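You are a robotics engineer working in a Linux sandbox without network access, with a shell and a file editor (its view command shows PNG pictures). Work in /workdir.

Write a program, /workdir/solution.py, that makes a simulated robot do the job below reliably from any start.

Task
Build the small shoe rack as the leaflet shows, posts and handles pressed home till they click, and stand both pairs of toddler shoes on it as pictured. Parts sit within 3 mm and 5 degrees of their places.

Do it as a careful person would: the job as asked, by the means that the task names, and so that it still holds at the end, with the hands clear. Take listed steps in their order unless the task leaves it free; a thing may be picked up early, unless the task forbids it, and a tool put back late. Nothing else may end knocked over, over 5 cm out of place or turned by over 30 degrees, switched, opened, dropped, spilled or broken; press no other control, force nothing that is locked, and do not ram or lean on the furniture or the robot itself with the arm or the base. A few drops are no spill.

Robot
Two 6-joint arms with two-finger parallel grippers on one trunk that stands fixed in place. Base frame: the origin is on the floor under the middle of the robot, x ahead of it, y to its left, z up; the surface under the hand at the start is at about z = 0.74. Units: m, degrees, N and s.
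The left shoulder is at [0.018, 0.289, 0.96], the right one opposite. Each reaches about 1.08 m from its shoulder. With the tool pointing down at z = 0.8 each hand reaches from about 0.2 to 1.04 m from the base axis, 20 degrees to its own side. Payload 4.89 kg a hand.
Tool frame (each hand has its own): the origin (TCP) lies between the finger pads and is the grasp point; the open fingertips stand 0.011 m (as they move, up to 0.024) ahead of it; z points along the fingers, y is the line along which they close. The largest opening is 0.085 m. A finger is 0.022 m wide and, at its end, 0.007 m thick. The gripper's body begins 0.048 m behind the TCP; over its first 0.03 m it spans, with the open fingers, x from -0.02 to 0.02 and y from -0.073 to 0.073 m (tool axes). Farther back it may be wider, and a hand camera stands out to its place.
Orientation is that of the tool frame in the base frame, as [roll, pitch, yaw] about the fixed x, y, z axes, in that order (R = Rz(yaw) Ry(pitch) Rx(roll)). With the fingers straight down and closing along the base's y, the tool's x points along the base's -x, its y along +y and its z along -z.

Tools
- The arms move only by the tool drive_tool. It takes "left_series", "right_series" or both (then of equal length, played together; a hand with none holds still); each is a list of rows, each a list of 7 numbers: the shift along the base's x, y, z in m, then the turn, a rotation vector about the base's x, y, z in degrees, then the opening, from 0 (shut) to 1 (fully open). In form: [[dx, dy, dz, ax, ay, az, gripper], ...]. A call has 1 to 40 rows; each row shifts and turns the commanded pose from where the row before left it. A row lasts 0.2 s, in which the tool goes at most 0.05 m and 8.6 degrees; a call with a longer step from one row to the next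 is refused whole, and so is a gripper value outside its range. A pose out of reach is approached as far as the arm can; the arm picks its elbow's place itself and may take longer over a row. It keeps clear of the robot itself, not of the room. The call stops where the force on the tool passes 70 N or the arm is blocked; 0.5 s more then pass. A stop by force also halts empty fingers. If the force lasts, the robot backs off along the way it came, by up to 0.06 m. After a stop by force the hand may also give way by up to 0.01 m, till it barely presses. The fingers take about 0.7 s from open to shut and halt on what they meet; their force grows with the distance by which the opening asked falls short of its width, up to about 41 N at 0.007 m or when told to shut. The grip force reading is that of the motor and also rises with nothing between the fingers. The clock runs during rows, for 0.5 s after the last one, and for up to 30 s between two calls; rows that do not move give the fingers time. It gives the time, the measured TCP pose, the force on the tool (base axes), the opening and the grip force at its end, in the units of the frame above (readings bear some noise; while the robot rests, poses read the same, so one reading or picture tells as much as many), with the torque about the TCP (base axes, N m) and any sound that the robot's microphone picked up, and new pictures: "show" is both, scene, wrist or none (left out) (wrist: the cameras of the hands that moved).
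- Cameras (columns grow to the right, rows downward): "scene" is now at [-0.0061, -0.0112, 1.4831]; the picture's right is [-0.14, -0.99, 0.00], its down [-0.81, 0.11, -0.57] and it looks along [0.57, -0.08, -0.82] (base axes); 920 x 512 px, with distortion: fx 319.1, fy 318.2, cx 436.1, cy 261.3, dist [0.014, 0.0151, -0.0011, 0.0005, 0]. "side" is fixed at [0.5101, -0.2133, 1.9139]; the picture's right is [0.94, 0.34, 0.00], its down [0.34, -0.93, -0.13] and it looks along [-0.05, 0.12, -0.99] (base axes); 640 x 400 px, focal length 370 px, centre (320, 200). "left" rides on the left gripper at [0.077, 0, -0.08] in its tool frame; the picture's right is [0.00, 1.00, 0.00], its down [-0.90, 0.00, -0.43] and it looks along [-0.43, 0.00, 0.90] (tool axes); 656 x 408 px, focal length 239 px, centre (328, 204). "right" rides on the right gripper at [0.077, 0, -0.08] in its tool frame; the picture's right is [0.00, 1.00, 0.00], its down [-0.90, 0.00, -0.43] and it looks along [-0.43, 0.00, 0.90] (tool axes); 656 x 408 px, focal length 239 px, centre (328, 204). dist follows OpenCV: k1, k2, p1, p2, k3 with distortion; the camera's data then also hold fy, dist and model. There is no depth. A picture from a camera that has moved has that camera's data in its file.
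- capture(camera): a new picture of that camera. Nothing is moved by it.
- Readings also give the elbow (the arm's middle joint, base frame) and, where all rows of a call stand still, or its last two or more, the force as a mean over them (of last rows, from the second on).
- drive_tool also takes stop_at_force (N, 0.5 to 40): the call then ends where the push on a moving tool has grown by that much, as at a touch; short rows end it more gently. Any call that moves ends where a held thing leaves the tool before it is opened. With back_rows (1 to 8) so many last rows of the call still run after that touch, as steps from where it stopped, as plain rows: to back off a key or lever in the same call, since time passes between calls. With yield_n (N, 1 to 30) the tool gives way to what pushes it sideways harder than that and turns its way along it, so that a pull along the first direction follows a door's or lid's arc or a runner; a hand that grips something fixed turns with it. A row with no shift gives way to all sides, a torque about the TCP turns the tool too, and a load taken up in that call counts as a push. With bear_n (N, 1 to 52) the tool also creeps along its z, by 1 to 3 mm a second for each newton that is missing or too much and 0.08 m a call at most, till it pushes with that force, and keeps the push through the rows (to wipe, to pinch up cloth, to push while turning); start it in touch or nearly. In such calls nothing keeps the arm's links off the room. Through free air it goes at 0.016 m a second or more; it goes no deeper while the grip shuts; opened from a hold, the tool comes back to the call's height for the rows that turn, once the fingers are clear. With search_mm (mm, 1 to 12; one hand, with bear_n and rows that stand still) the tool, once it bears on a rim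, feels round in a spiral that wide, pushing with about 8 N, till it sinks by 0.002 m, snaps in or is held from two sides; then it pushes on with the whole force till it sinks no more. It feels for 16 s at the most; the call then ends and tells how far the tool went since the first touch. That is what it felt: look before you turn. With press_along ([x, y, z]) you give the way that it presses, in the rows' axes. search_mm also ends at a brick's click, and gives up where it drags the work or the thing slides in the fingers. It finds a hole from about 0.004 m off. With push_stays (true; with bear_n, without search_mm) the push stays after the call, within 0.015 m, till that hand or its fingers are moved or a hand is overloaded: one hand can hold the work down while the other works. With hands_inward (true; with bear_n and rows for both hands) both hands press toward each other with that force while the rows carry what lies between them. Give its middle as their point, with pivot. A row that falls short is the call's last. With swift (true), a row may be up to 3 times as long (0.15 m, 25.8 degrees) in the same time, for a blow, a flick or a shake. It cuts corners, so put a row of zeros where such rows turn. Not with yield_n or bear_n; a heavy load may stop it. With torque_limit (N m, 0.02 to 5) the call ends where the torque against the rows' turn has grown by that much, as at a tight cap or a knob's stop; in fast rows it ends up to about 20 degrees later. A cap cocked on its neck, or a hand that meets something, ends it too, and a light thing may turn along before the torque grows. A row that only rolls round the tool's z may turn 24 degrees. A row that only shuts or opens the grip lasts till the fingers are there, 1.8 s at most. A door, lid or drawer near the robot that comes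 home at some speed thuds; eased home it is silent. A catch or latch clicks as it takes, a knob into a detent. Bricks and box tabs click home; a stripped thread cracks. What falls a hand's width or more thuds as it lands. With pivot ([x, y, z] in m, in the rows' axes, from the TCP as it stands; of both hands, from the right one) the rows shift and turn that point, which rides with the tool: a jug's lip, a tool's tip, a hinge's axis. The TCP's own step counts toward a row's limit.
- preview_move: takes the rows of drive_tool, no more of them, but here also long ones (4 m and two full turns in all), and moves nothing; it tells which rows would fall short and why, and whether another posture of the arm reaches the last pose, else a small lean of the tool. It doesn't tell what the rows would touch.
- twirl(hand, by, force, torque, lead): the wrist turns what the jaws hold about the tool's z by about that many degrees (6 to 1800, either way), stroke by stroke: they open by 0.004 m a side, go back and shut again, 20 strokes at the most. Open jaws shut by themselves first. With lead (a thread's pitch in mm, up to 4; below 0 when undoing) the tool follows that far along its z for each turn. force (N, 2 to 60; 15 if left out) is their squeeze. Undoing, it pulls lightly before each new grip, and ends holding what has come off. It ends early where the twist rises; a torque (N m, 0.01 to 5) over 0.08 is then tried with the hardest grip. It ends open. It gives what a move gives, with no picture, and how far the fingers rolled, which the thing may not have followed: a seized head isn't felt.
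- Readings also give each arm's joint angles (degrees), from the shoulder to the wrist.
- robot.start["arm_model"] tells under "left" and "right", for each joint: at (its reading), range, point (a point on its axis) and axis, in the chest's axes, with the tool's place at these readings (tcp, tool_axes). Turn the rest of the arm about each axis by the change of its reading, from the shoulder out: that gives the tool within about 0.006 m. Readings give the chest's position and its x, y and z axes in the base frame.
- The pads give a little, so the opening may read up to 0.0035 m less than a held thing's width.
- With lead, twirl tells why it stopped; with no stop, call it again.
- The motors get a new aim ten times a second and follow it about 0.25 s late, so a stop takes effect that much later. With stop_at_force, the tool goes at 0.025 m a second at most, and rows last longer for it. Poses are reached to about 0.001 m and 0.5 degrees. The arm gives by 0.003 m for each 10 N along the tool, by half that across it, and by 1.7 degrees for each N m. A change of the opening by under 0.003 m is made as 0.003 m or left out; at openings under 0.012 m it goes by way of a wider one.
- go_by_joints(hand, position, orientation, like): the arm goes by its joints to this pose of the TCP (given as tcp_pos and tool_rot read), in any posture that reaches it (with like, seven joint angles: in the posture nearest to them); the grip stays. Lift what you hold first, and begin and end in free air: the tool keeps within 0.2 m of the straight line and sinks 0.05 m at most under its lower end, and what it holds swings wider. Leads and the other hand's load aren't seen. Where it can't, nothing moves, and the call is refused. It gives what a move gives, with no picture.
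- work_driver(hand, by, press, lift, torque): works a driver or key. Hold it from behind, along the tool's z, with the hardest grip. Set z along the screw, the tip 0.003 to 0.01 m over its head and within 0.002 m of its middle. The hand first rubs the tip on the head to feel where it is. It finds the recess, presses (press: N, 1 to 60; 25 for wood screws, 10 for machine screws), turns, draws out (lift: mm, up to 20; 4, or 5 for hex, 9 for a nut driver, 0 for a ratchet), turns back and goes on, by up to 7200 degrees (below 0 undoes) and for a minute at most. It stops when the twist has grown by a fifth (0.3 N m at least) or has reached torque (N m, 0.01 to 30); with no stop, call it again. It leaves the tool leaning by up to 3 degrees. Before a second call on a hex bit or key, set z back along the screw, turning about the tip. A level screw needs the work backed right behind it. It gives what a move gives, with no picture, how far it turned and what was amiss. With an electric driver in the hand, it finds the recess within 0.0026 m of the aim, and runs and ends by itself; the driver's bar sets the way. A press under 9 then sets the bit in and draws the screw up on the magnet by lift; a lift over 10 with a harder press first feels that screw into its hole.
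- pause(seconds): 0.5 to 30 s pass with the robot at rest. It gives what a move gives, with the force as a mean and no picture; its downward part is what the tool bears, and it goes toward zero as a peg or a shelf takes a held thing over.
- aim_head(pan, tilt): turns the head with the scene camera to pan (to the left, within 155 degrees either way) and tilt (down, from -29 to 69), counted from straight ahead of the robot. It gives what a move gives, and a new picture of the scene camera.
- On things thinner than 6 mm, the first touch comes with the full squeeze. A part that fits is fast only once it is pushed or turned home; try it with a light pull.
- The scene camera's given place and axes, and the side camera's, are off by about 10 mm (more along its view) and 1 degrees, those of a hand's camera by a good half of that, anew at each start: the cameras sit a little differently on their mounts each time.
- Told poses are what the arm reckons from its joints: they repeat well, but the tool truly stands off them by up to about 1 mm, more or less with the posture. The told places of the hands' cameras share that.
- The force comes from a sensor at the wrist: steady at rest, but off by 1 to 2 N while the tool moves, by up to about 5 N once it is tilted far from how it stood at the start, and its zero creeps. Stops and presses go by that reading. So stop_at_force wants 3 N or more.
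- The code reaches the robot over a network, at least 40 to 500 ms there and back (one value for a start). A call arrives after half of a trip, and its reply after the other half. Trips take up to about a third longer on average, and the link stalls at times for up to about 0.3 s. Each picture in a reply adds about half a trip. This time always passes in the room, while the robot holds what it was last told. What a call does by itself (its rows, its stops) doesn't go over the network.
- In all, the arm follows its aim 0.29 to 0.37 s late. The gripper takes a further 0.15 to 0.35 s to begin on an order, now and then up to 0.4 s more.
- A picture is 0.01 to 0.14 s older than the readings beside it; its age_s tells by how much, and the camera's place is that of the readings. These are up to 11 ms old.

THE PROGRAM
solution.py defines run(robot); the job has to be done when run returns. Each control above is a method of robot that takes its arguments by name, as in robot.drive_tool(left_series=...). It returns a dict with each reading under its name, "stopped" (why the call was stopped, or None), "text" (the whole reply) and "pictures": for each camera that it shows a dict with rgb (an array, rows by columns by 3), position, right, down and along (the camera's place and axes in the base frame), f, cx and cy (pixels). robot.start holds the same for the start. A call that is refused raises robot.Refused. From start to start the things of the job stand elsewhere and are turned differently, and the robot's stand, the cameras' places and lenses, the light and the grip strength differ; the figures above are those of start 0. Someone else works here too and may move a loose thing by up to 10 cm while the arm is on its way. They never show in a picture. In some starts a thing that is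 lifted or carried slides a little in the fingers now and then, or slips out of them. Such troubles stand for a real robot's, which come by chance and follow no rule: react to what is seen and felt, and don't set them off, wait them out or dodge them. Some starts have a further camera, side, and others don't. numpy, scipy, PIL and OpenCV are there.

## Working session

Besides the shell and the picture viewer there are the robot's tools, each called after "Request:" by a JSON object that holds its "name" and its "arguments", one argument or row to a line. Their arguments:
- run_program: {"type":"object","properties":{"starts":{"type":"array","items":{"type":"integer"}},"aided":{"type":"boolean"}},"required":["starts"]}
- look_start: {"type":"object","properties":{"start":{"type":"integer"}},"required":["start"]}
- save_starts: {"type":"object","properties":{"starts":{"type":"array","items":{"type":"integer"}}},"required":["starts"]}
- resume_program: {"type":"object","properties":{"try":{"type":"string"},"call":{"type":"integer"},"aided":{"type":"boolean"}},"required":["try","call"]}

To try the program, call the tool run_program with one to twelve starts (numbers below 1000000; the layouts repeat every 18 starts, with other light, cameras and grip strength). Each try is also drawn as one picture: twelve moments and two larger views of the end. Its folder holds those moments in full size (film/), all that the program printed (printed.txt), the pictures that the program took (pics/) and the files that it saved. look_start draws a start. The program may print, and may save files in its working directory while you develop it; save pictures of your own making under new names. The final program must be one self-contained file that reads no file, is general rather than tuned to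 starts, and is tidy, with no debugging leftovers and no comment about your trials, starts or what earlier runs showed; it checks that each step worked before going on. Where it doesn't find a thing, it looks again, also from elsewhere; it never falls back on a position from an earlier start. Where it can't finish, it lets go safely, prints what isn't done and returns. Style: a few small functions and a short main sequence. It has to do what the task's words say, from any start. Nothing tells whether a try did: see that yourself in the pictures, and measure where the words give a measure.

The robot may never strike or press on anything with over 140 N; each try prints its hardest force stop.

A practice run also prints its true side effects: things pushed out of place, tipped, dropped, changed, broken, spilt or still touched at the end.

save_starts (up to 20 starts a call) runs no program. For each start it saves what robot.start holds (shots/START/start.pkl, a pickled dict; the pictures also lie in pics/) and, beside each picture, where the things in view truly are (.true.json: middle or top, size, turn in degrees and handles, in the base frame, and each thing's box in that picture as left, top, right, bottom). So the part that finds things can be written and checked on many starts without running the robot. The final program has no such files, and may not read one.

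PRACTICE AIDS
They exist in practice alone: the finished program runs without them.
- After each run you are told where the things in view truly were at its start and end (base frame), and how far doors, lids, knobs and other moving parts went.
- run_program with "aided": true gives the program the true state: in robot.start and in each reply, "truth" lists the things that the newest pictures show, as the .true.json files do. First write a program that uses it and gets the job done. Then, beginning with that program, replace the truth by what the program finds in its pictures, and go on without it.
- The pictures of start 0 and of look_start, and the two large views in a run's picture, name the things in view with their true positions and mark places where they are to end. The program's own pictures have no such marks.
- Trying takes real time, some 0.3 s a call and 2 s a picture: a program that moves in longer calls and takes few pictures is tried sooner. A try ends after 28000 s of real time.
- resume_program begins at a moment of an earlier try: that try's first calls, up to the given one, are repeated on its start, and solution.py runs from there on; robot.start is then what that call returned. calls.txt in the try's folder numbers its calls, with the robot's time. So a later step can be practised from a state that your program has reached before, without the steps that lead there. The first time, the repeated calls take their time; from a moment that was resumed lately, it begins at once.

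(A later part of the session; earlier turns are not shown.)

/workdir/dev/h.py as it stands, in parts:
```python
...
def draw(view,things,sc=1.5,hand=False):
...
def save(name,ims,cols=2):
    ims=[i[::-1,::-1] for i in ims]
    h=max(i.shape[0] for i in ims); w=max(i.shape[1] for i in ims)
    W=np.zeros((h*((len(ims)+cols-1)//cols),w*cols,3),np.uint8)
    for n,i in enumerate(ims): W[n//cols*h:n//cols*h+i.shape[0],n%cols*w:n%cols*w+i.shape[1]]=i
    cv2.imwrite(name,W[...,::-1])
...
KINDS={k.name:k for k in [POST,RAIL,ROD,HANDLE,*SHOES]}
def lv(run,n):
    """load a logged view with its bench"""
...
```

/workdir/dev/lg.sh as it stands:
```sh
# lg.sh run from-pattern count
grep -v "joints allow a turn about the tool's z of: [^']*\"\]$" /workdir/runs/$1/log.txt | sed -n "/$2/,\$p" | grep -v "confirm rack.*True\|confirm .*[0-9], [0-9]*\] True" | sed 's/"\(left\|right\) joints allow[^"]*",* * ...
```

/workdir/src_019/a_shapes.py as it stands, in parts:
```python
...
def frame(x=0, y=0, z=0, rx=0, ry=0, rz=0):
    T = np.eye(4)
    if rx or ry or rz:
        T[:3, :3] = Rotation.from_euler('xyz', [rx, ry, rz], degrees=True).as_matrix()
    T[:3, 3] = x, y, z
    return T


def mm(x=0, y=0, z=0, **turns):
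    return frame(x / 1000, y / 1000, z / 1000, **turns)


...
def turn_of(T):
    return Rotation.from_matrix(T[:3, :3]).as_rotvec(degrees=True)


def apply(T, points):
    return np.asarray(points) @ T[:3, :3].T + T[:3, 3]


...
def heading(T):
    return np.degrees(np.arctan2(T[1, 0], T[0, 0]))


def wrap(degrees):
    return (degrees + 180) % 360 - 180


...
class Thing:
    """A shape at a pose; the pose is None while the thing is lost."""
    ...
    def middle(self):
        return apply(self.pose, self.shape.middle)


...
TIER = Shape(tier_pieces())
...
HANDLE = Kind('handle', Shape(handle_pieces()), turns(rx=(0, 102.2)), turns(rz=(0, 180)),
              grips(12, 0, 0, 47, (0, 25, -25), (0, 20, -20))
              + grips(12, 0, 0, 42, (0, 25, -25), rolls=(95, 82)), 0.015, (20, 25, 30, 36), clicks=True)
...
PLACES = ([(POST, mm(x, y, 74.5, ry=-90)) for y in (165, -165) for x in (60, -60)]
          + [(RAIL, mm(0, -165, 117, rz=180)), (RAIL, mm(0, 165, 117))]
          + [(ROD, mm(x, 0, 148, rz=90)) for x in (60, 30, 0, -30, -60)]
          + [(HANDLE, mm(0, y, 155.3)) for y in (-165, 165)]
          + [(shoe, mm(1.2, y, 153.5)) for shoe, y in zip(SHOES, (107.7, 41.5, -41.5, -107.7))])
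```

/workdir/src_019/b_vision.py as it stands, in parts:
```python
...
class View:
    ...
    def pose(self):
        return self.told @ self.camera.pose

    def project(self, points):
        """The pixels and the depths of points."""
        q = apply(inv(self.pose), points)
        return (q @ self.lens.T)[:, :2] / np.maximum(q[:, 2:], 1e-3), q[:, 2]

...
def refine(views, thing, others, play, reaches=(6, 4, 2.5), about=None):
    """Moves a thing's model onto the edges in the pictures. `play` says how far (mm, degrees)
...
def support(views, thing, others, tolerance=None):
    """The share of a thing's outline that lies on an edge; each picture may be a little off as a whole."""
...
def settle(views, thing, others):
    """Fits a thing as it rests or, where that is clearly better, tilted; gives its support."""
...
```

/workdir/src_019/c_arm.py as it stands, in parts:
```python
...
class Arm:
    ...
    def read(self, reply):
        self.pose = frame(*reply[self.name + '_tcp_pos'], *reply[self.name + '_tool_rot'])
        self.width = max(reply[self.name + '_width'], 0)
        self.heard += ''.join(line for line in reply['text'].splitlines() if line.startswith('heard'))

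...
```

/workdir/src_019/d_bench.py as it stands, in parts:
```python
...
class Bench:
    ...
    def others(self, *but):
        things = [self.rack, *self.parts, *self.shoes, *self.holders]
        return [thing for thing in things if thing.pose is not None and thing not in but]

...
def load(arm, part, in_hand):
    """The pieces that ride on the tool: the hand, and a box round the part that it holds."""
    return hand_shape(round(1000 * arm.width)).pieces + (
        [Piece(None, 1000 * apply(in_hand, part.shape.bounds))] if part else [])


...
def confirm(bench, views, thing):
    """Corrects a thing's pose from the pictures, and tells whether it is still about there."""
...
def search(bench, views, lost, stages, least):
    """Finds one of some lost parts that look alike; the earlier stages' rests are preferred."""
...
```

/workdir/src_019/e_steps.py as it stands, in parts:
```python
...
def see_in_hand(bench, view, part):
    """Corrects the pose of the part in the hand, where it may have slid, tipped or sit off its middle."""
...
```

```bash
cd /workdir; sh dev/lg.sh 019_start48 "MOVE left pink" 90 150 | grep "MOVE\|in_place\|inhand\|lower\|MISHAP"; echo; sh dev/lg.sh 019_start61 "MOVE left pink" 90 150 | grep "MOVE\|in_place\|inhand\|lower\|MISHAP"
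```

```text
[200 t483] MOVE left pink shoe left 0.2 [ -2. 276.5 33.5] l3y4 l0y0 
[209 t499] inhand 64 [-0.6 -0.4 1.3] [ 1.1 -1. 0.9] 0.83 
[210 t502] lower 4 gap -1.0 [0.1, -0.4, 1.3]
[214 t508] in_place True [-0. -0.4 -0.2] [-1.1 0.6 -0. ]
[214 t508] MOVE right pink shoe left 2.3 [-204. 454.1 32.1] l12y68 l0y0 
[216 t512] MISHAP the right pink shoe is no longer where it was
[231 t538] MOVE right pink shoe left 2.8 [-208.5 472.9 30.7] l3y87 l12y0 
[240 t566] inhand 75 [0. 0.5 1.1] [-0. 0.3 -0.7] 0.80 
[241 t569] lower 4 gap 0.3 [-0.5, 0.3, 0.2]
[245 t574] in_place True [ 0.9 -1.1 -0. ] [-0.1 -0.3 0.2]
[245 t574] MOVE left teal shoe left 1.3 [ -6.5 478.5 29.4] l3y97 l12y0 
[254 t595] inhand 79 [ 0.3 0.7 -1. ] [ 0.8 -1. -0.1] 0.86 
[255 t599] lower 4 gap 1.2 [-0.6, 0.8, 0.6]
[259 t604] in_place True [ 0.6 -0.9 0. ] [-0.7 -0.2 -1.2]
[259 t604] MOVE right teal shoe left 2.4 [-225.4 289.7 32.5] l2y0 l0y-180 
[267 t626] inhand 83 [-0.8 -0.1 0.2] [ 0.7 -1.6 -1.9] 0.90 
[268 t630] lower 4 gap -1.4 [-0.8, 0.6, 0.9]
[272 t640] in_place True [-1.2 -0.2 -0.1] [-0.8 0.8 0.7]
[274 t642] in_place True [-0.2 -0.7 -0.1] [-2. 0.6 -0. ]
[276 t645] in_place True [ 1. -1.2 -0.1] [ 0.2 -0.3 0.5]
[278 t648] in_place False [ 1.7 0.1 -0.3] [-1.8 0.9 -3.5]
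[281 t656] in_place False [-0.9 -1. -0. ] [-4.9 2. 1.1]
[281 t656] MOVE left teal shoe right 2.8 [ 4.2 -39.3 187.2] l2y-3 l0y0 
[289 t672] inhand 91 [-0. 0.6 -0.1] [-0.8 -0.2 1.6] 0.78 
[290 t676] lower 4 gap 1.0 [-0.3, 0.7, -1.1]
[294 t681] in_place True [ 0.7 -1.6 -0.6] [ 0.3 2.1 -0.2]
[294 t681] MOVE right teal shoe right 2.1 [ 2.3 -106. 187.4] l6y1 l0y0 
[302 t698] inhand 95 [ 0.9 1.4 -2.5] [ 0.5 -1. -2.2] 0.79 
[303 t702] lower 4 gap -0.4 [0.0, 0.6, 0.2]
[307 t707] in_place False [ 0.2 -1.7 -0.4] [-4.4 1.3 1. ]
[307 t707] MOVE right teal shoe right 2.0 [ 3.4 -106.7 187.1] l6y1 l0y0 
[315 t723] inhand 99 [ 0.8 0.4 -1.9] [ 1.4 -0.9 -2.8] 0.78 
[316 t728] lower 4 gap -0.8 [-0.3, 1.0, 0.8]
[320 t733] in_place False [-0.3 -1.4 0.1] [-5.2 1.6 1.7]
[320 t733] MOVE right teal shoe right 2.1 [ 2.7 -106.1 187.6] l5y2 l0y0 
[328 t750] inhand 103 [ 1.1 1.3 -2.3] [ 0.2 -0.7 -2.5] 0.80 
[329 t754] lower 4 gap -0.2 [-0.2, 0.6, 0.7]
[333 t759] in_place False [-0.3 -0.6 -0.4] [-3.7 1.3 1.5]
[333 t759] MOVE right teal shoe right 1.9 [ 2.6 -106.1 187.1] l6y2 l0y0 
[341 t775] inhand 107 [ 1.4 0.5 -3.1] [ 0.5 -0.4 -2.8] 0.79 

[246 t576] MOVE left pink shoe right 0.2 [ -2.2 277.7 34.8] l4y4 l0y1 
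[254 t592] inhand 76 [-0.1 -0.7 0.4] [ 0.3 -0.4 0.3] 0.80 
[255 t596] lower 4 gap 1.3 [0.2, 0.6, 1.0]
[259 t600] in_place True [-1. -1.4 -0.1] [-0.3 0.5 -0.8]
[259 t600] MOVE right pink shoe left 2.9 [-184.2 412.3 30.2] l9y-135 l0y1 
[268 t628] inhand 80 [-0. 2. 0.1] [-2.2 0.1 -2.1] 0.79 
[269 t632] lower 4 gap 0.6 [-0.1, -0.5, 0.4]
[273 t637] in_place True [-0.6 1.5 0.2] [ 0.3 -0.8 1.6]
[273 t637] MOVE left teal shoe left 0.1 [ 47.2 417.5 31.9] l2y6 l0y1 
[281 t656] inhand 84 [ 0.6 0.4 -1. ] [1.2 1.2 0.2] 0.84 
[282 t660] lower 4 gap 1.4 [-0.4, 0.6, 0.7]
[286 t665] in_place False [1.1 0.3 0.9] [ 3.8 -0.9 -1.2]
[286 t665] MOVE left teal shoe left 0.2 [ 2.7 -39.7 188.4] l4y-0 l0y1 
[294 t679] inhand 88 [ 0.4 0.5 -0.3] [ 2. 0.5 -0. ] 0.84 
[295 t683] lower 4 gap 1.3 [0.3, 0.3, 1.2]
[299 t688] in_place True [ 1.4 -1.5 -0.3] [ 0.4 1.3 -0.2]
[299 t688] MOVE right teal shoe left 1.8 [-179. 278.3 34.4] l3y5 l0y1 
[307 t708] inhand 92 [0.2 0.8 0.6] [ 2.2 0.1 -1.5] 0.78 
[308 t712] lower 4 gap 0.9 [0.5, -0.2, -0.2]
[312 t717] in_place False [ 0. -1.3 -0.3] [0.8 1.1 4.6]
[312 t717] MOVE right teal shoe left 2.7 [ 4. -107.2 187.3] l1y6 l0y1 
[321 t734] inhand 96 [ 0. 0.3 -0.6] [-1.2 0.1 0.2] 0.86 
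[322 t737] lower 4 gap 0.9 [0.4, -0.4, 0.9]
[326 t742] in_place True [ 0.2 -2.1 -0.2] [0.9 0.6 3.1]
[328 t746] in_place True [-0.5 -1.6 -0.1] [-0.7 0. -0.4]
[331 t754] in_place True [-0.2 0.6 0. ] [ 0.5 -0.2 2.1]
[333 t756] in_place False [1. 1.3 0.4] [ 5.9 1.5 -1.7]
[335 t759] in_place True [ 0.3 -0.5 -0.4] [0.8 1. 0.3]
[335 t759] MOVE left teal shoe right 2.0 [ 3.8 -42.3 187.8] l4y-1 l0y1 
[343 t775] inhand 104 [ 0.2 -0.5 -0.5] [-3.8 -0.2 -0.7] 0.88 
[344 t779] lower 4 gap 0.4 [-0.1, 0.5, 1.0]
[348 t784] in_place False [0.5 1. 0.2] [ 5.7 1. -0.4]
[348 t784] MOVE left teal shoe right 1.9 [ 3.1 -42.6 187.7] l4y1 l0y1 
[356 t798] inhand 108 [ 0.1 -0.9 -0.7] [-2.9 0.1 -1. ] 0.83 
[357 t802] lower 4 gap 0.3 [0.1, 0.5, 1.1]
[361 t807] in_place True [ 1. -1.6 -0.4] [0.5 1.7 1.2]
```

```bash
cd /workdir; cat > /tmp/a.py <<'E'
exec(open('/workdir/dev/h.py').read())
ims=[]
for run,n in (('019_start51',61),('019_start44',61)):
    v,b=lv(run,n)
    p=min((p for p in b.parts if p.kind is HANDLE),key=lambda p:norm(p.middle()-v.hand.pose[:3,3]))
    print((inv(v.hand.pose)@p.pose)[:3,3]*1000)
    see_in_hand(b,v,p); confirm(b,[v],b.rack)
    im=draw(v,[p,b.rack],sc=3)
    ims.append(im[150:1224,500:1500])
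save('/workdir/v/a.png',ims,2)
E
python3 /tmp/a.py; for r in runs/0*; do python3 - <<E
import pickle,glob
f=sorted(glob.glob('$r/v0*.pkl'))
if len(f)>60:
    d=pickle.load(open(f[-1],'rb')); 
    if d.get('truth'): print('$r',len(f),end='; ')
E
done
```

```text
[ 0.57  0.08 47.43]
[-0.7  -0.68 47.08]
runs/010_start0 99; runs/010_start12 63; runs/010_start5 63; runs/012_start0 99; runs/012_start1 99; runs/012_start12 67; runs/012_start13 96; runs/012_start15 92; runs/012_start16 89; runs/012_start2 95; runs/012_start3 99; runs/012_start4 67; runs/012_start5 92; runs/012_start7 99; runs/012_start8 99; runs/013_start20 62; runs/013_start22 94; runs/013_start23 90; runs/013_start24 99; runs/013_start26 99; runs/013_start27 99; runs/013_start28 99; runs/013_start29 99; runs/013_start30 99; 
```

View /workdir/v/a.png

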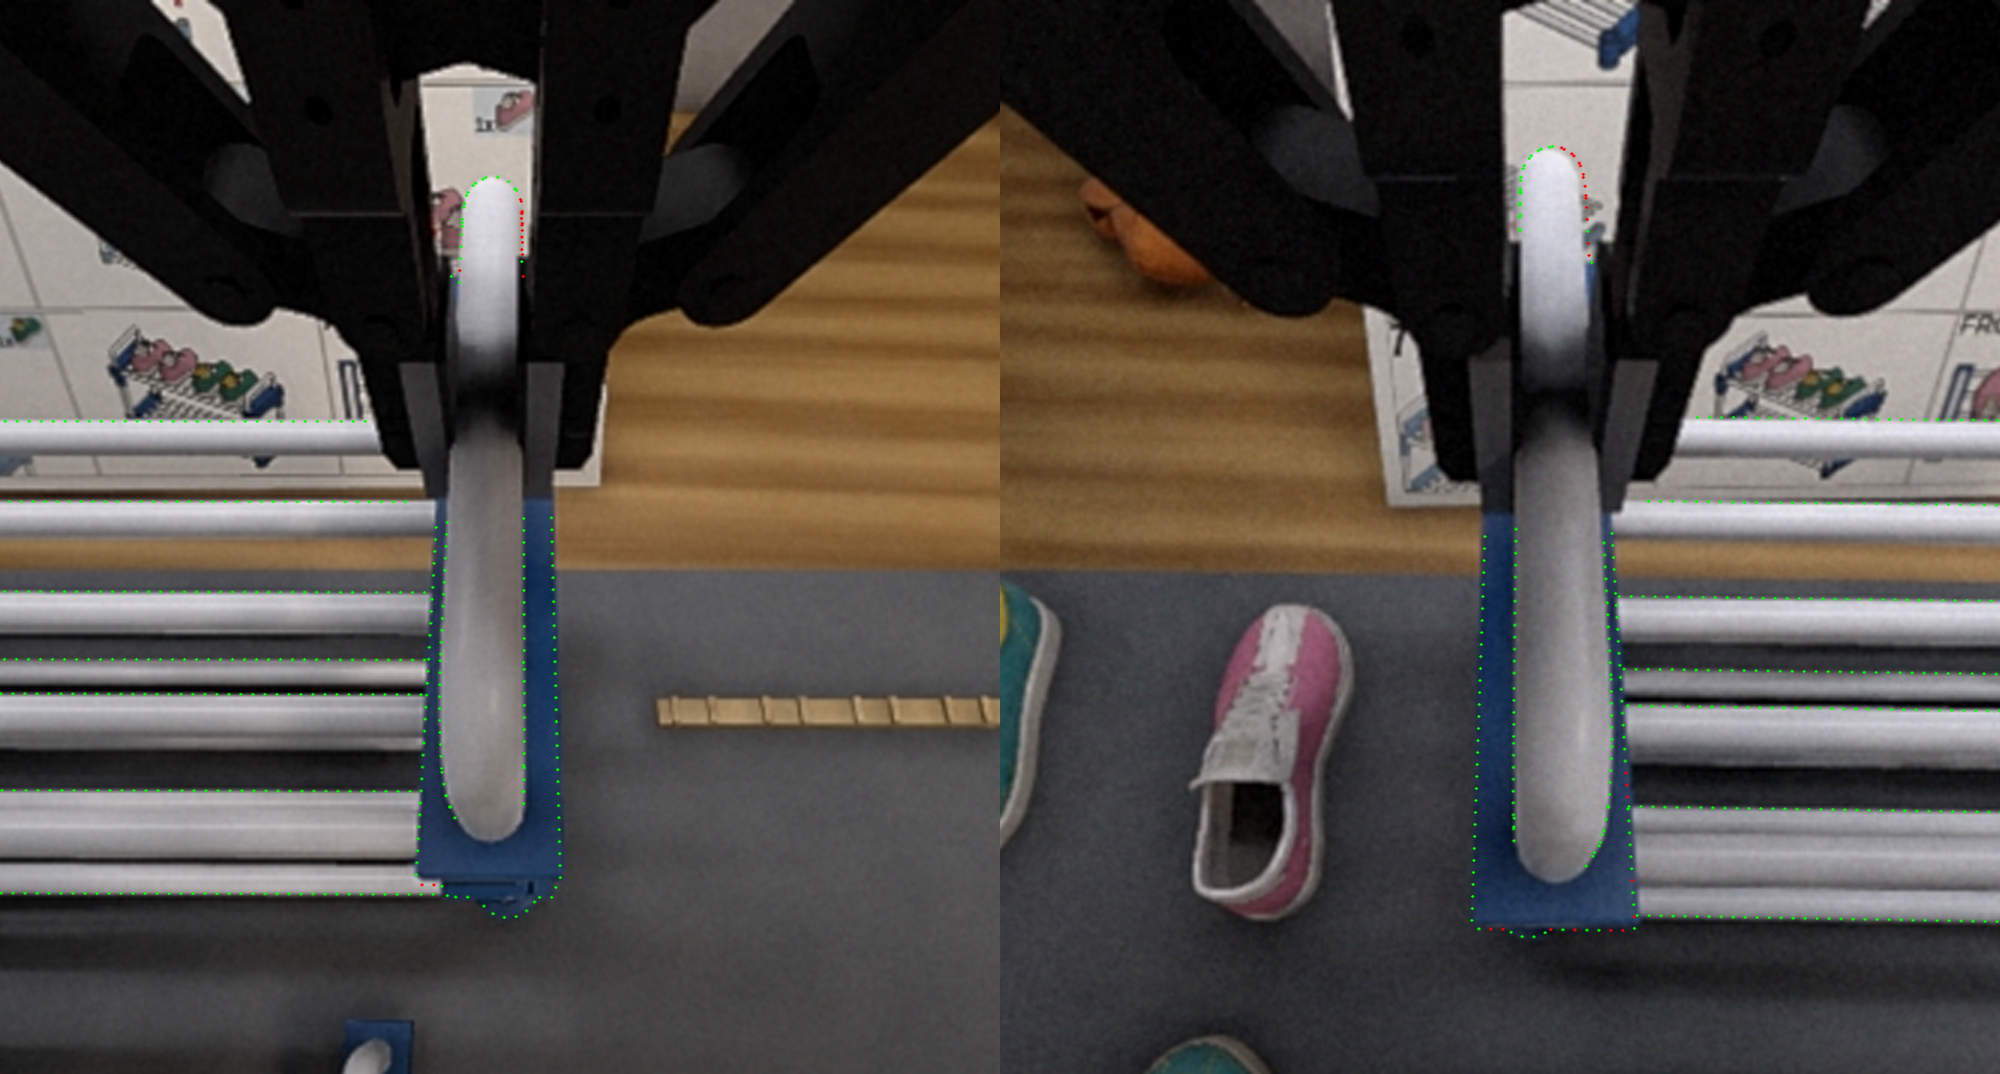

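```bash
cd /workdir; cat > /tmp/a.py <<'E'
exec(open('/workdir/dev/h.py').read())
import re
for run in sorted(glob.glob('/workdir/runs/019_*'))+sorted(glob.glob('/workdir/runs/015_*')):
    L=open(run+'/log.txt').read().splitlines(); kind=None
    for i,l in enumerate(L):
        if 'MOVE' in l: kind='handle' if 'MOVE handle' in l else None
        if kind and 'inhand' in l:
            n=int(re.search(r'inhand (\d+)',l)[1]); gaps=[re.search(r'gap (\S+)',x)[1] for x in L[i:i+6] if 'lower' in x]
            v,b=lv(os.path.basename(run),n)
            p=min((p for p in b.parts if p.kind is HANDLE),key=lambda p:norm(p.middle()-v.hand.pose[:3,3])); P=p.pose
            out=[]
            for play in ((4,1,2,.1,1,.2),(4,1,2,.1,.05,.2),(4,1,.3,.1,.05,.2)):
                t=Thing(p.shape,P); about=frame(*(v.hand.pose-P)[:3,3])@P
                refine([v],t,b.others(p),play,(10,6,4,2.5),about); out.append(((t.pose-P)[:3,3]*1000).round(1))
            R=b.rack.pose; confirm(b,[v],b.rack); pl=mm(0,165*np.sign((inv(R)@P)[1,3]),155)
            print(run[-11:],v.d['hand'][0],*out,'rack',((b.rack.pose@pl-R@pl)[:3,3]*1000).round(1),gaps,'SEARCH'*any('went' in x for x in L[i:i+7]))
E
python3 /tmp/a.py
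```

```text
019_start44 r [-0.5 -0.3  0.6] [-0.3 -0.3  0.9] [-0.4 -0.3  0. ] rack [-0.5 -0.6 -0. ] ['8.2', '7.9', '1.5'] 
019_start44 l [-0.8 -0.2  0.9] [-0.7 -0.2  0.7] [-0.4 -0.2  0.1] rack [ 2.5  0.6 -0. ] ['8.3', '7.6', '7.5'] SEARCH
019_start45 r [-0.2 -0.3  0.6] [-0.2 -0.3  0.3] [-0.  -0.3  0. ] rack [ 0.8  1.1 -0. ] ['8.0', '1.0'] 
019_start45 l [-0.8 -0.5  0.1] [-0.6 -0.5 -0.2] [-0.8 -0.5 -0. ] rack [-2.5  1.2 -0. ] ['6.3', '1.0'] 
019_start46 r [-0.9  0.4  0.5] [-1.   0.4  0.2] [-0.7  0.4  0. ] rack [ 0.4 -0.3 -0. ] ['7.7', '1.7'] 
019_start46 r [-0.3 -0.3  0.2] [-1.1 -0.2  0.3] [-0.4 -0.3  0. ] rack [-1.   1.9 -0. ] ['8.0', '7.4', '1.3'] 
019_start47 r [-1.   0.3  0.9] [-1.   0.3  0.6] [-0.5  0.3  0. ] rack [ 0.7 -0.5 -0. ] ['8.3', '6.0', '1.0'] 
019_start47 l [-0.9 -0.   0.5] [-0.7  0.   0.1] [-0.7 -0.   0. ] rack [-0.9  1.6  0. ] ['8.2', '7.5', '1.1'] 
019_start48 r [-1.2 -0.4  1.3] [-1.  -0.4  0.8] [-0.3 -0.3  0.1] rack [-0.4 -0.7  0. ] ['8.5', '2.6'] 
019_start48 l [ 0.  -0.4  0.5] [ 0.2 -0.4  0.1] [ 0.2 -0.4  0. ] rack [ 0.9  0.6 -0. ] ['2.2'] 
019_start49 r [-0.9  0.1  0.5] [-0.2  0.1  1.6] [-0.3  0.   0.1] rack [ 0.  -1.5  0. ] ['1.1'] 
019_start49 r [-0.9 -0.4  1. ] [-0.8 -0.4  1.1] [-0.8 -0.4  0.2] rack [-0.5  0.4  0. ] ['8.8', '7.9', '1.6'] 
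019_start50 r [-1.2  0.3  0.9] [-0.9  0.4  0.8] [-0.8  0.4  0.1] rack [0.9 0.6 0. ] ['8.1', '7.4', '0.7'] 
019_start50 l [-2.4 -0.   1.1] [-2.4  0.   0.8] [-0.8  0.1 -0. ] rack [-1.9  0.2 -0. ] ['8.0', '8.2', '7.2'] SEARCH
019_start51 r [-1.  -0.4  0.6] [-0.5 -0.4  0.7] [-0.5 -0.3  0. ] rack [-0.1 -0.9  0. ] ['8.1', '7.9', '7.8'] SEARCH
019_start51 l [ 0.3 -0.6  0.1] [ 0.3 -0.6 -0.2] [ 0.3 -0.5 -0. ] rack [ 0.3  1.3 -0. ] ['7.2', '7.1', '7.1'] SEARCH
019_start52 r [-1.   0.4  0.9] [-0.9  0.4  0.6] [-0.9  0.4  0.1] rack [-0.1 -0.5 -0. ] ['8.3', '7.9', '1.0'] 
019_start52 l [-0.5 -0.1  0.5] [-0.8 -0.1  0.4] [-0.6 -0.1  0. ] rack [ 0.9  0.5 -0. ] ['7.2', '0.7'] 
019_start53 r [-0.6  0.6  0.4] [-0.5  0.7  0.3] [-0.3  0.7  0. ] rack [ 1.  -0.2  0. ] ['7.1', '1.2'] 
019_start53 l [0.2 0.1 0.5] [0.2 0.1 0. ] [ 0.3  0.1 -0. ] rack [-0.5  0.3  0. ] ['2.0'] 
019_start54 r [-0.9  0.5  0.1] [-0.9  0.5 -0.1] [-1.   0.5 -0. ] rack [ 1.3  0.8 -0. ] ['7.2', '0.5'] 
019_start54 r [-0.6  0.   0. ] [-0.2  0.   0.5] [-0.4  0.   0. ] rack [-0.8  1.9 -0. ] ['7.8', '1.3'] 
019_start61 r [-0.4 -0.8  0.2] [-0.5 -0.8  0.2] [-0.3 -0.7  0. ] rack [ 0.9 -0.2 -0. ] ['1.6'] 
019_start61 r [-0.1 -0.9 -0.2] [-0.4 -0.9 -0.1] [-0.3 -0.9 -0. ] rack [-0.7  1.   0. ] ['6.4', '-0.5'] 
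015_start32 r [-0.  -0.3  0.2] [ 0.1 -0.3  0.5] [ 0.1 -0.3  0. ] rack [ 0.2 -0.5 -0. ] ['1.8'] 
015_start32 l [-1.3 -0.7  0.8] [-1.3 -0.7  0.5] [-0.9 -0.7  0.1] rack [-0.2  0.6  0. ] ['1.7'] 
015_start32 l [-0.6 -0.   0. ] [-0.7 -0.   0. ] [-0.7 -0.   0. ] rack [-0.3 -0.3  0. ] ['7.9', '7.7', '0.7'] 
015_start33 r [-0.4  0.4  0.9] [-0.4  0.5  0.8] [-0.3  0.5  0. ] rack [ 1.2  0.3 -0. ] ['2.3'] 
015_start33 l [-0.7 -0.8  0.2] [-0.7 -0.8 -0.1] [-0.7 -0.8 -0. ] rack [-1.5  0.1  0. ] ['6.7', '0.0'] 
015_start34 r [-0.3  0.4  0.4] [-0.2  0.4  0.2] [-0.1  0.3  0.1] rack [ 0.5 -0.1  0. ] ['1.9'] 
015_start34 l [-1.   0.1  0.6] [-1.   0.1  0.4] [-0.7  0.1  0. ] rack [-0.8 -0.3 -0. ] ['7.5', '7.4', '0.1'] 
015_start35 r [-0.7 -0.3  0.5] [-0.2 -0.3  1.1] [-0.6 -0.3  0. ] rack [ 0.1 -0.3 -0. ] ['7.1', '6.0', '1.2'] 
015_start35 l [-0.3 -0.4  0.7] [-0.3 -0.5  0.2] [-0.2 -0.4  0.1] rack [0.1 0.4 0. ] ['7.8', '1.9'] 
015_start36 r [ 0.5 -0.3  0.4] [ 0.7 -0.2  0.3] [ 0.6 -0.2  0. ] rack [ 0.2 -0.2 -0. ] ['7.8', '2.2'] 
015_start36 l [-1.1  0.2  0.6] [-1.2  0.2  0.3] [-0.9  0.2  0. ] rack [-0.9  0.7 -0. ] ['2.2'] 
015_start37 r [-0.3 -0.7 -0. ] [-0.3 -0.7 -0.1] [-0.4 -0.7 -0. ] rack [-0.1 -1.1  0. ] ['0.9'] 
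015_start37 l [-0.2  0.7  0.4] [-0.2  0.7 -0. ] [-0.2  0.7 -0. ] rack [ 0.9  1.8 -0. ] ['7.8', '1.5'] 
015_start38 r [-0.9 -0.   0.9] [-0.9 -0.   0.6] [-0.8  0.   0.1] rack [-0.1 -0.7 -0. ] ['8.0', '2.2'] 
015_start38 r [-0.7 -0.1  0.7] [-0.7 -0.1  0.4] [-0.6 -0.1  0. ] rack [ 0.5  0.2 -0. ] ['2.1'] 
015_start39 r [-0.2  0.1  0.3] [-0.1  0.1  0.9] [-0.1  0.1  0. ] rack [ 0.7 -0.7 -0. ] ['7.3', '1.8'] 
015_start39 r [-0.8  0.2  0.7] [-0.8  0.2  0.6] [0.1 0.3 0. ] rack [0.  0.1 0. ] ['7.6', '7.5', '7.5'] SEARCH
015_start40 r [-0.2  0.3  0.5] [-0.   0.4  0.9] [-0.   0.3  0. ] rack [ 0.8  0.4 -0. ] ['1.8'] 
015_start40 r [-0.3  0.5  0. ] [-0.2  0.5 -0.1] [-0.2  0.5 -0. ] rack [-0.7  1.9 -0. ] ['1.1'] 
015_start41 r [0.  0.9 0.4] [0.1 1.  0.1] [0.1 0.9 0. ] rack [ 2.3  1.1 -0. ] ['1.6'] 
015_start41 l [-0.4 -0.4  0.2] [-0.5 -0.4 -0.1] [-0.6 -0.4 -0. ] rack [-3.9  0.3  0. ] ['7.2', '1.1'] 
015_start42 r [-1.8 -0.   0.4] [-2.3 -0.   0.4] [-1.8 -0.   0. ] rack [-0.3 -1.4 -0. ] ['7.6', '7.3', '7.1'] SEARCH
015_start42 l [-0.   0.3 -0.5] [-0.   0.2  0.2] [0.  0.2 0. ] rack [ 1.8  1.3 -0. ] ['3.0'] 
015_start43 r [-0.4  1.   0.5] [-0.3  1.   0.2] [-0.2  1.   0.1] rack [ 0.6 -0.1 -0. ] ['6.8', '1.7'] 
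015_start43 l [-1.3  0.5 -3. ] [-0.9  0.5 -3.1] [-0.3  0.5 -0. ] rack [-0.4  0.6 -0. ] ['8.8', '8.6', '8.5'] SEARCH
```

```bash
cd /workdir; cat > /tmp/a.py <<'E'
exec(open('/workdir/dev/h.py').read())
import re
res=[]
for run in sorted(glob.glob('/workdir/runs/012_*'))+sorted(glob.glob('/workdir/runs/013_*')):
    L=open(run+'/log.txt').read().splitlines()
    for i,l in enumerate(L):
        m=re.search(r'confirm (\w+ \w+ shoe) \[(\d+)\] True',l)
        if m and i+1<len(L) and 'in_place' in L[i+1]:
            v,b=lv(os.path.basename(run),int(m[2])); name=m[1]
            p=next(p for p in b.parts+b.shoes if p.kind.name==name)
            tr=[x for x in v.truth if name[:-5] in x['name']]
            if not tr or abs(tr[0]['centre'][2]-.937)>.004: continue
            tr=tr[0]; confirm(b,[v],b.rack); o=b.others(p); row=[]
            place=next(pl for k,pl in PLACES if k is p.kind)
            trk=[x for x in v.truth if 'tier' in x['name']]
            if not trk: continue
            for mode in range(3):
                t=Thing(p.shape,p.pose,p.kind)
                if mode==0: s=settle([v],t,o)
                else:
                    t.pose=b.rack.pose@place
                    refine([v],t,o,(10,10,.05,.05,.05,10) if mode==1 else (10,10,.5,1,1,10),(10,8,6,4,3,2.5)); s=support([v],t,o)
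                e=((t.middle()-apply(b.rack.pose,TIER.middle))-(np.array(tr['centre'])-trk[0]['centre']))*1000
                off=inv(b.rack.pose@place)@t.pose
                row.append(np.r_[e,wrap(heading(t.pose)-tr['yaw']),s,turn_of(off)[:2],tr['tilt']])
            res.append((name,np.array(row)))
pickle.dump(res,open('/tmp/res.pkl','wb'))
for name in KINDS:
    R=np.array([r for n,r in res if n==name])
    if len(R):
        print(name,len(R))
        for m in range(3): print('  ',m,'mean',R[:,m].mean(0).round(2),'sd',R[:,m].std(0).round(2),'min support',R[:,m,4].min().round(2))
E
timeout 570 python3 /tmp/a.py
```

```text
left pink shoe 13
   0 mean [-0.92  0.67  0.36  0.16  0.78 -0.69  0.2   0.  ] sd [0.29 0.6  0.1  0.38 0.03 0.64 0.27 0.  ] min support 0.74
   1 mean [-1.1   0.48  0.41  0.11  0.79  0.    0.    0.  ] sd [0.45 0.57 0.12 0.33 0.03 0.   0.   0.  ] min support 0.74
   2 mean [-1.08  0.48  0.4   0.11  0.79 -0.02  0.02  0.  ] sd [0.42 0.56 0.11 0.33 0.03 0.02 0.04 0.  ] min support 0.74
right pink shoe 13
   0 mean [-0.96 -0.55  0.47  0.27  0.75  0.53 -0.25  0.  ] sd [0.61 0.43 0.07 0.3  0.04 0.27 0.18 0.  ] min support 0.68
   1 mean [-0.79 -0.38  0.46  0.34  0.76 -0.   -0.    0.  ] sd [0.54 0.43 0.04 0.32 0.04 0.   0.   0.  ] min support 0.7
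   2 mean [-0.82 -0.39  0.46  0.33  0.76  0.03 -0.04  0.  ] sd [0.55 0.42 0.04 0.32 0.04 0.02 0.03 0.  ] min support 0.7
left teal shoe 14
   0 mean [-0.74 -0.14  0.69  0.04  0.81  0.97  0.4   0.  ] sd [0.83 0.75 0.31 0.82 0.05 1.53 0.72 0.  ] min support 0.74
   1 mean [-1.01  0.1   0.54 -0.02  0.79  0.    0.    0.  ] sd [0.48 0.73 0.04 0.85 0.03 0.01 0.   0.  ] min support 0.7
   2 mean [-1.01  0.08  0.54  0.01  0.79  0.01  0.    0.  ] sd [0.53 0.72 0.04 0.96 0.03 0.03 0.05 0.  ] min support 0.71
right teal shoe 11
   0 mean [-0.81 -0.2   0.41  0.05  0.77  0.2   1.04  0.  ] sd [0.79 0.27 0.16 0.44 0.04 0.34 0.33 0.  ] min support 0.7
   1 mean [-1.64 -0.08  0.6   0.06  0.78 -0.01 -0.    0.  ] sd [0.68 0.31 0.1  0.43 0.04 0.01 0.   0.  ] min support 0.7
   2 mean [-1.51 -0.09  0.57  0.05  0.78 -0.01  0.14  0.  ] sd [0.67 0.3  0.1  0.41 0.04 0.02 0.04 0.  ] min support 0.7
```

```bash
cd /workdir; cat > /tmp/a.py <<'E'
exec(open('/workdir/dev/h.py').read())
import re
ims=[]
for run in sorted(glob.glob('/workdir/runs/019_*'))+sorted(glob.glob('/workdir/runs/015_*')):
    L=open(run+'/log.txt').read().splitlines()
    for i,l in enumerate(L):
        m=re.search(r'confirm (\w+ \w+ shoe) \[(\d+)\] True',l)
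        if m and i+1<len(L) and 'in_place False' in L[i+1]:
            v,b=lv(os.path.basename(run),int(m[2])); name=m[1]
            p=next(p for p in b.parts+b.shoes if p.kind.name==name)
            confirm(b,[v],b.rack); o=b.others(p); row=[]
            place=next(pl for k,pl in PLACES if k is p.kind)
            if norm((b.rack.pose@place-p.pose)[:3,3])>.03: continue
            for mode in range(2):
                t=Thing(p.shape,p.pose,p.kind)
                if mode==0: s=settle([v],t,o)
                else:
                    t.pose=b.rack.pose@place
                    refine([v],t,o,(10,10,.05,.05,.05,10),(10,8,6,4,3,2.5)); s=support([v],t,o)
                off=inv(b.rack.pose@place)@t.pose
                row.append(f"{s:.2f} o{(off[:2,3]*1000).round(1)} m{((apply(off,p.shape.middle)-p.shape.middle)[:2]*1000).round(1)} t{turn_of(off).round(1)}")
                if run.endswith(('48','61')) and len(ims)<8 and int(m[2]) in (88,96,99,85):
                    c=(v.project(t.middle()[None])[0][0]*3).astype(int); ims.append(draw(v,[t]+o[:0],3)[max(c[1]-330,0):c[1]+330,c[0]-200:c[0]+200])
            print(run[-11:],m[2],name[:-5],' | '.join(row))
save('/workdir/v/a.png',ims,4)
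E
timeout 570 python3 /tmp/a.py
```

```text
019_start46 91 left teal 0.88 o[1.3 1.1] m[ 1.4 -1.6] t[ 4.5  0.1 -1.1] | 0.72 o[ 1.3 -0.9] m[ 1.3 -0.9] t[ 0.   0.  -0.9]
019_start48 87 left teal 0.79 o[1.7 0.1] m[2.3 1.2] t[-1.8  0.9 -3.5] | 0.78 o[ 1.  -1.1] m[ 1.  -1.1] t[ 0.   0.  -0.7]
019_start48 88 right teal 0.86 o[-0.9 -1. ] m[0.3 1.9] t[-4.9  2.   1.1] | 0.72 o[-1.3  0.5] m[-1.3  0.5] t[-0.  -0.   0.9]
019_start48 96 right teal 0.86 o[ 0.2 -1.7] m[0.9 0.9] t[-4.4  1.3  1. ] | 0.77 o[-0.4 -0.3] m[-0.4 -0.3] t[-0.   0.   0.6]
019_start48 100 right teal 0.86 o[-0.3 -1.4] m[0.6 1.7] t[-5.2  1.6  1.7] | 0.70 o[-0.6  0.2] m[-0.6  0.2] t[-0.  -0.   1.4]
019_start48 104 right teal 0.86 o[-0.3 -0.6] m[0.4 1.6] t[-3.7  1.3  1.5] | 0.73 o[-0.9  0.8] m[-0.8  0.8] t[-0.  -0.   0.9]
019_start48 108 right teal 0.89 o[-0.4 -1.4] m[0.5 1.4] t[-4.7  1.5  1.3] | 0.75 o[-0.8  0. ] m[-0.8  0. ] t[-0.  -0.   1.1]
019_start48 112 right teal 0.89 o[ 0.4 -1.5] m[1.4 1.2] t[-4.6  1.7  1. ] | 0.73 o[-0.2 -0.1] m[-0.2 -0.1] t[-0.  -0.   0.7]
019_start49 94 right teal 0.85 o[-1.7 -1. ] m[-0.5  1.4] t[-4.1  2.1  1.6] | 0.77 o[-2.4  0.5] m[-2.4  0.5] t[-0.  0.  1.]
019_start50 84 right teal 0.83 o[0.4 0.1] m[1.5 2.3] t[-3.6  1.8  0.9] | 0.74 o[-0.4  1.1] m[-0.4  1.1] t[-0.   0.   0.8]
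019_start50 88 right teal 0.83 o[-0.1 -0.4] m[1.  1.7] t[-3.6  1.9  0.9] | 0.72 o[-0.8  0.5] m[-0.8  0.5] t[-0.  -0.   0.8]
019_start51 76 left teal 0.75 o[ 2.5 -2. ] m[ 3.2 -2.2] t[0.3 1.3 1.1] | 0.79 o[ 1.7 -1.4] m[ 1.7 -1.4] t[-0. -0.  0.]
019_start51 87 left teal 0.88 o[0.6 1.3] m[ 1.1 -1.7] t[ 5.1  0.8 -0.4] | 0.79 o[ 1.1 -0.6] m[ 1.1 -0.6] t[0.  0.  0.5]
019_start52 107 left teal 0.88 o[0.5 1.1] m[ 1.3 -1.4] t[ 4.4  1.2 -1.1] | 0.76 o[ 0.4 -0.4] m[ 0.4 -0.4] t[ 0.  -0.  -0.5]
019_start53 83 left teal 0.89 o[1.  0.7] m[ 2. -2.] t[ 4.6  1.7 -0.7] | 0.81 o[ 0.6 -0.6] m[ 0.6 -0.6] t[ 0.   0.  -0.4]
019_start54 87 left teal 0.89 o[0. 2.] m[ 0.3 -0.9] t[4.8 0.4 0.8] | 0.79 o[0.  0.4] m[0.  0.4] t[-0.  -0.   1.3]
019_start61 85 left teal 0.90 o[1.1 0.3] m[ 0.6 -2. ] t[ 3.8 -0.9 -1.2] | 0.76 o[ 1.8 -1.7] m[ 1.8 -1.7] t[ 0.   0.  -0.1]
019_start61 93 right teal 0.75 o[ 0.  -1.3] m[ 0.8 -1.7] t[0.8 1.1 4.6] | 0.78 o[-0.6  0.6] m[-0.6  0.6] t[ 0.  -0.   1.3]
019_start61 100 left teal 0.89 o[1.  1.3] m[ 1.9 -2.3] t[ 5.9  1.5 -1.7] | 0.80 o[ 0.7 -1. ] m[ 0.7 -1. ] t[-0.   0.  -1.2]
019_start61 105 left teal 0.91 o[0.5 1. ] m[ 1.1 -2.4] t[ 5.7  1.  -0.4] | 0.76 o[ 0.3 -1.4] m[ 0.3 -1.4] t[-0.   0.   0.1]
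015_start37 121 left teal 0.91 o[0.5 3. ] m[0.9 0.3] t[ 4.6  0.7 -0.8] | 0.79 o[-0.2  1.5] m[-0.2  1.5] t[ 0.   0.  -0.5]
015_start38 73 left teal 0.77 o[-6.2 -2.3] m[-4.7 -2.2] t[-0.1  2.5  0.7] | 0.77 o[-6.7 -1.1] m[-6.7 -1.1] t[ 0.   0.  -1.1]
015_start38 84 left teal 0.90 o[1.5 2. ] m[ 2.9 -1.9] t[ 6.6  2.3 -0.3] | 0.77 o[ 1.5 -0.3] m[ 1.4 -0.3] t[-0.   0.   0.6]
015_start38 89 left teal 0.78 o[ 1.8 -2. ] m[ 2.6 -2.2] t[0.3 1.3 0.4] | 0.79 o[ 1.  -1.6] m[ 1.  -1.6] t[ 0.  -0.  -0.3]
015_start38 93 left teal 0.89 o[ 0.2 -0.5] m[ 0.6 -3.1] t[ 4.5  0.8 -1.7] | 0.78 o[ 0.7 -2.3] m[ 0.7 -2.3] t[ 0.  -0.  -0.8]
015_start38 97 left teal 0.78 o[ 1.4 -2.7] m[ 2.6 -2.8] t[0.3 2.1 0.4] | 0.81 o[ 0.1 -1.8] m[ 0.1 -1.8] t[ 0. -0. -1.]
015_start39 99 left teal 0.80 o[ 0.4 -3.3] m[ 0.4 -2.9] t[-0.8 -0.1 -4.1] | 0.77 o[ 0.5 -3. ] m[ 0.5 -2.9] t[ 0.   0.  -4.2]
015_start39 103 left teal 0.86 o[1.1 1.6] m[ 1.4 -1.3] t[ 4.9  0.7 -2.3] | 0.75 o[0.8 0.1] m[0.8 0.1] t[ 0.  0. -2.]
015_start39 107 left teal 0.85 o[0.8 1.6] m[ 0.8 -0.6] t[ 3.8  0.1 -2. ] | 0.74 o[0.3 0.1] m[0.3 0.1] t[ 0.   0.  -1.5]
015_start40 83 left teal 0.69 o[1.8 1.2] m[3.5 1.4] t[-0.3  2.8 -3. ] | 0.79 o[ 0.4 -0. ] m[ 0.4 -0. ] t[ 0.  -0.  -1.2]
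015_start42 129 left teal 0.88 o[0.2 1.8] m[ 0.9 -1.6] t[ 5.8  1.3 -1.9] | 0.80 o[ 0.1 -0.3] m[ 0.1 -0.3] t[ 0.   0.  -1.6]
```

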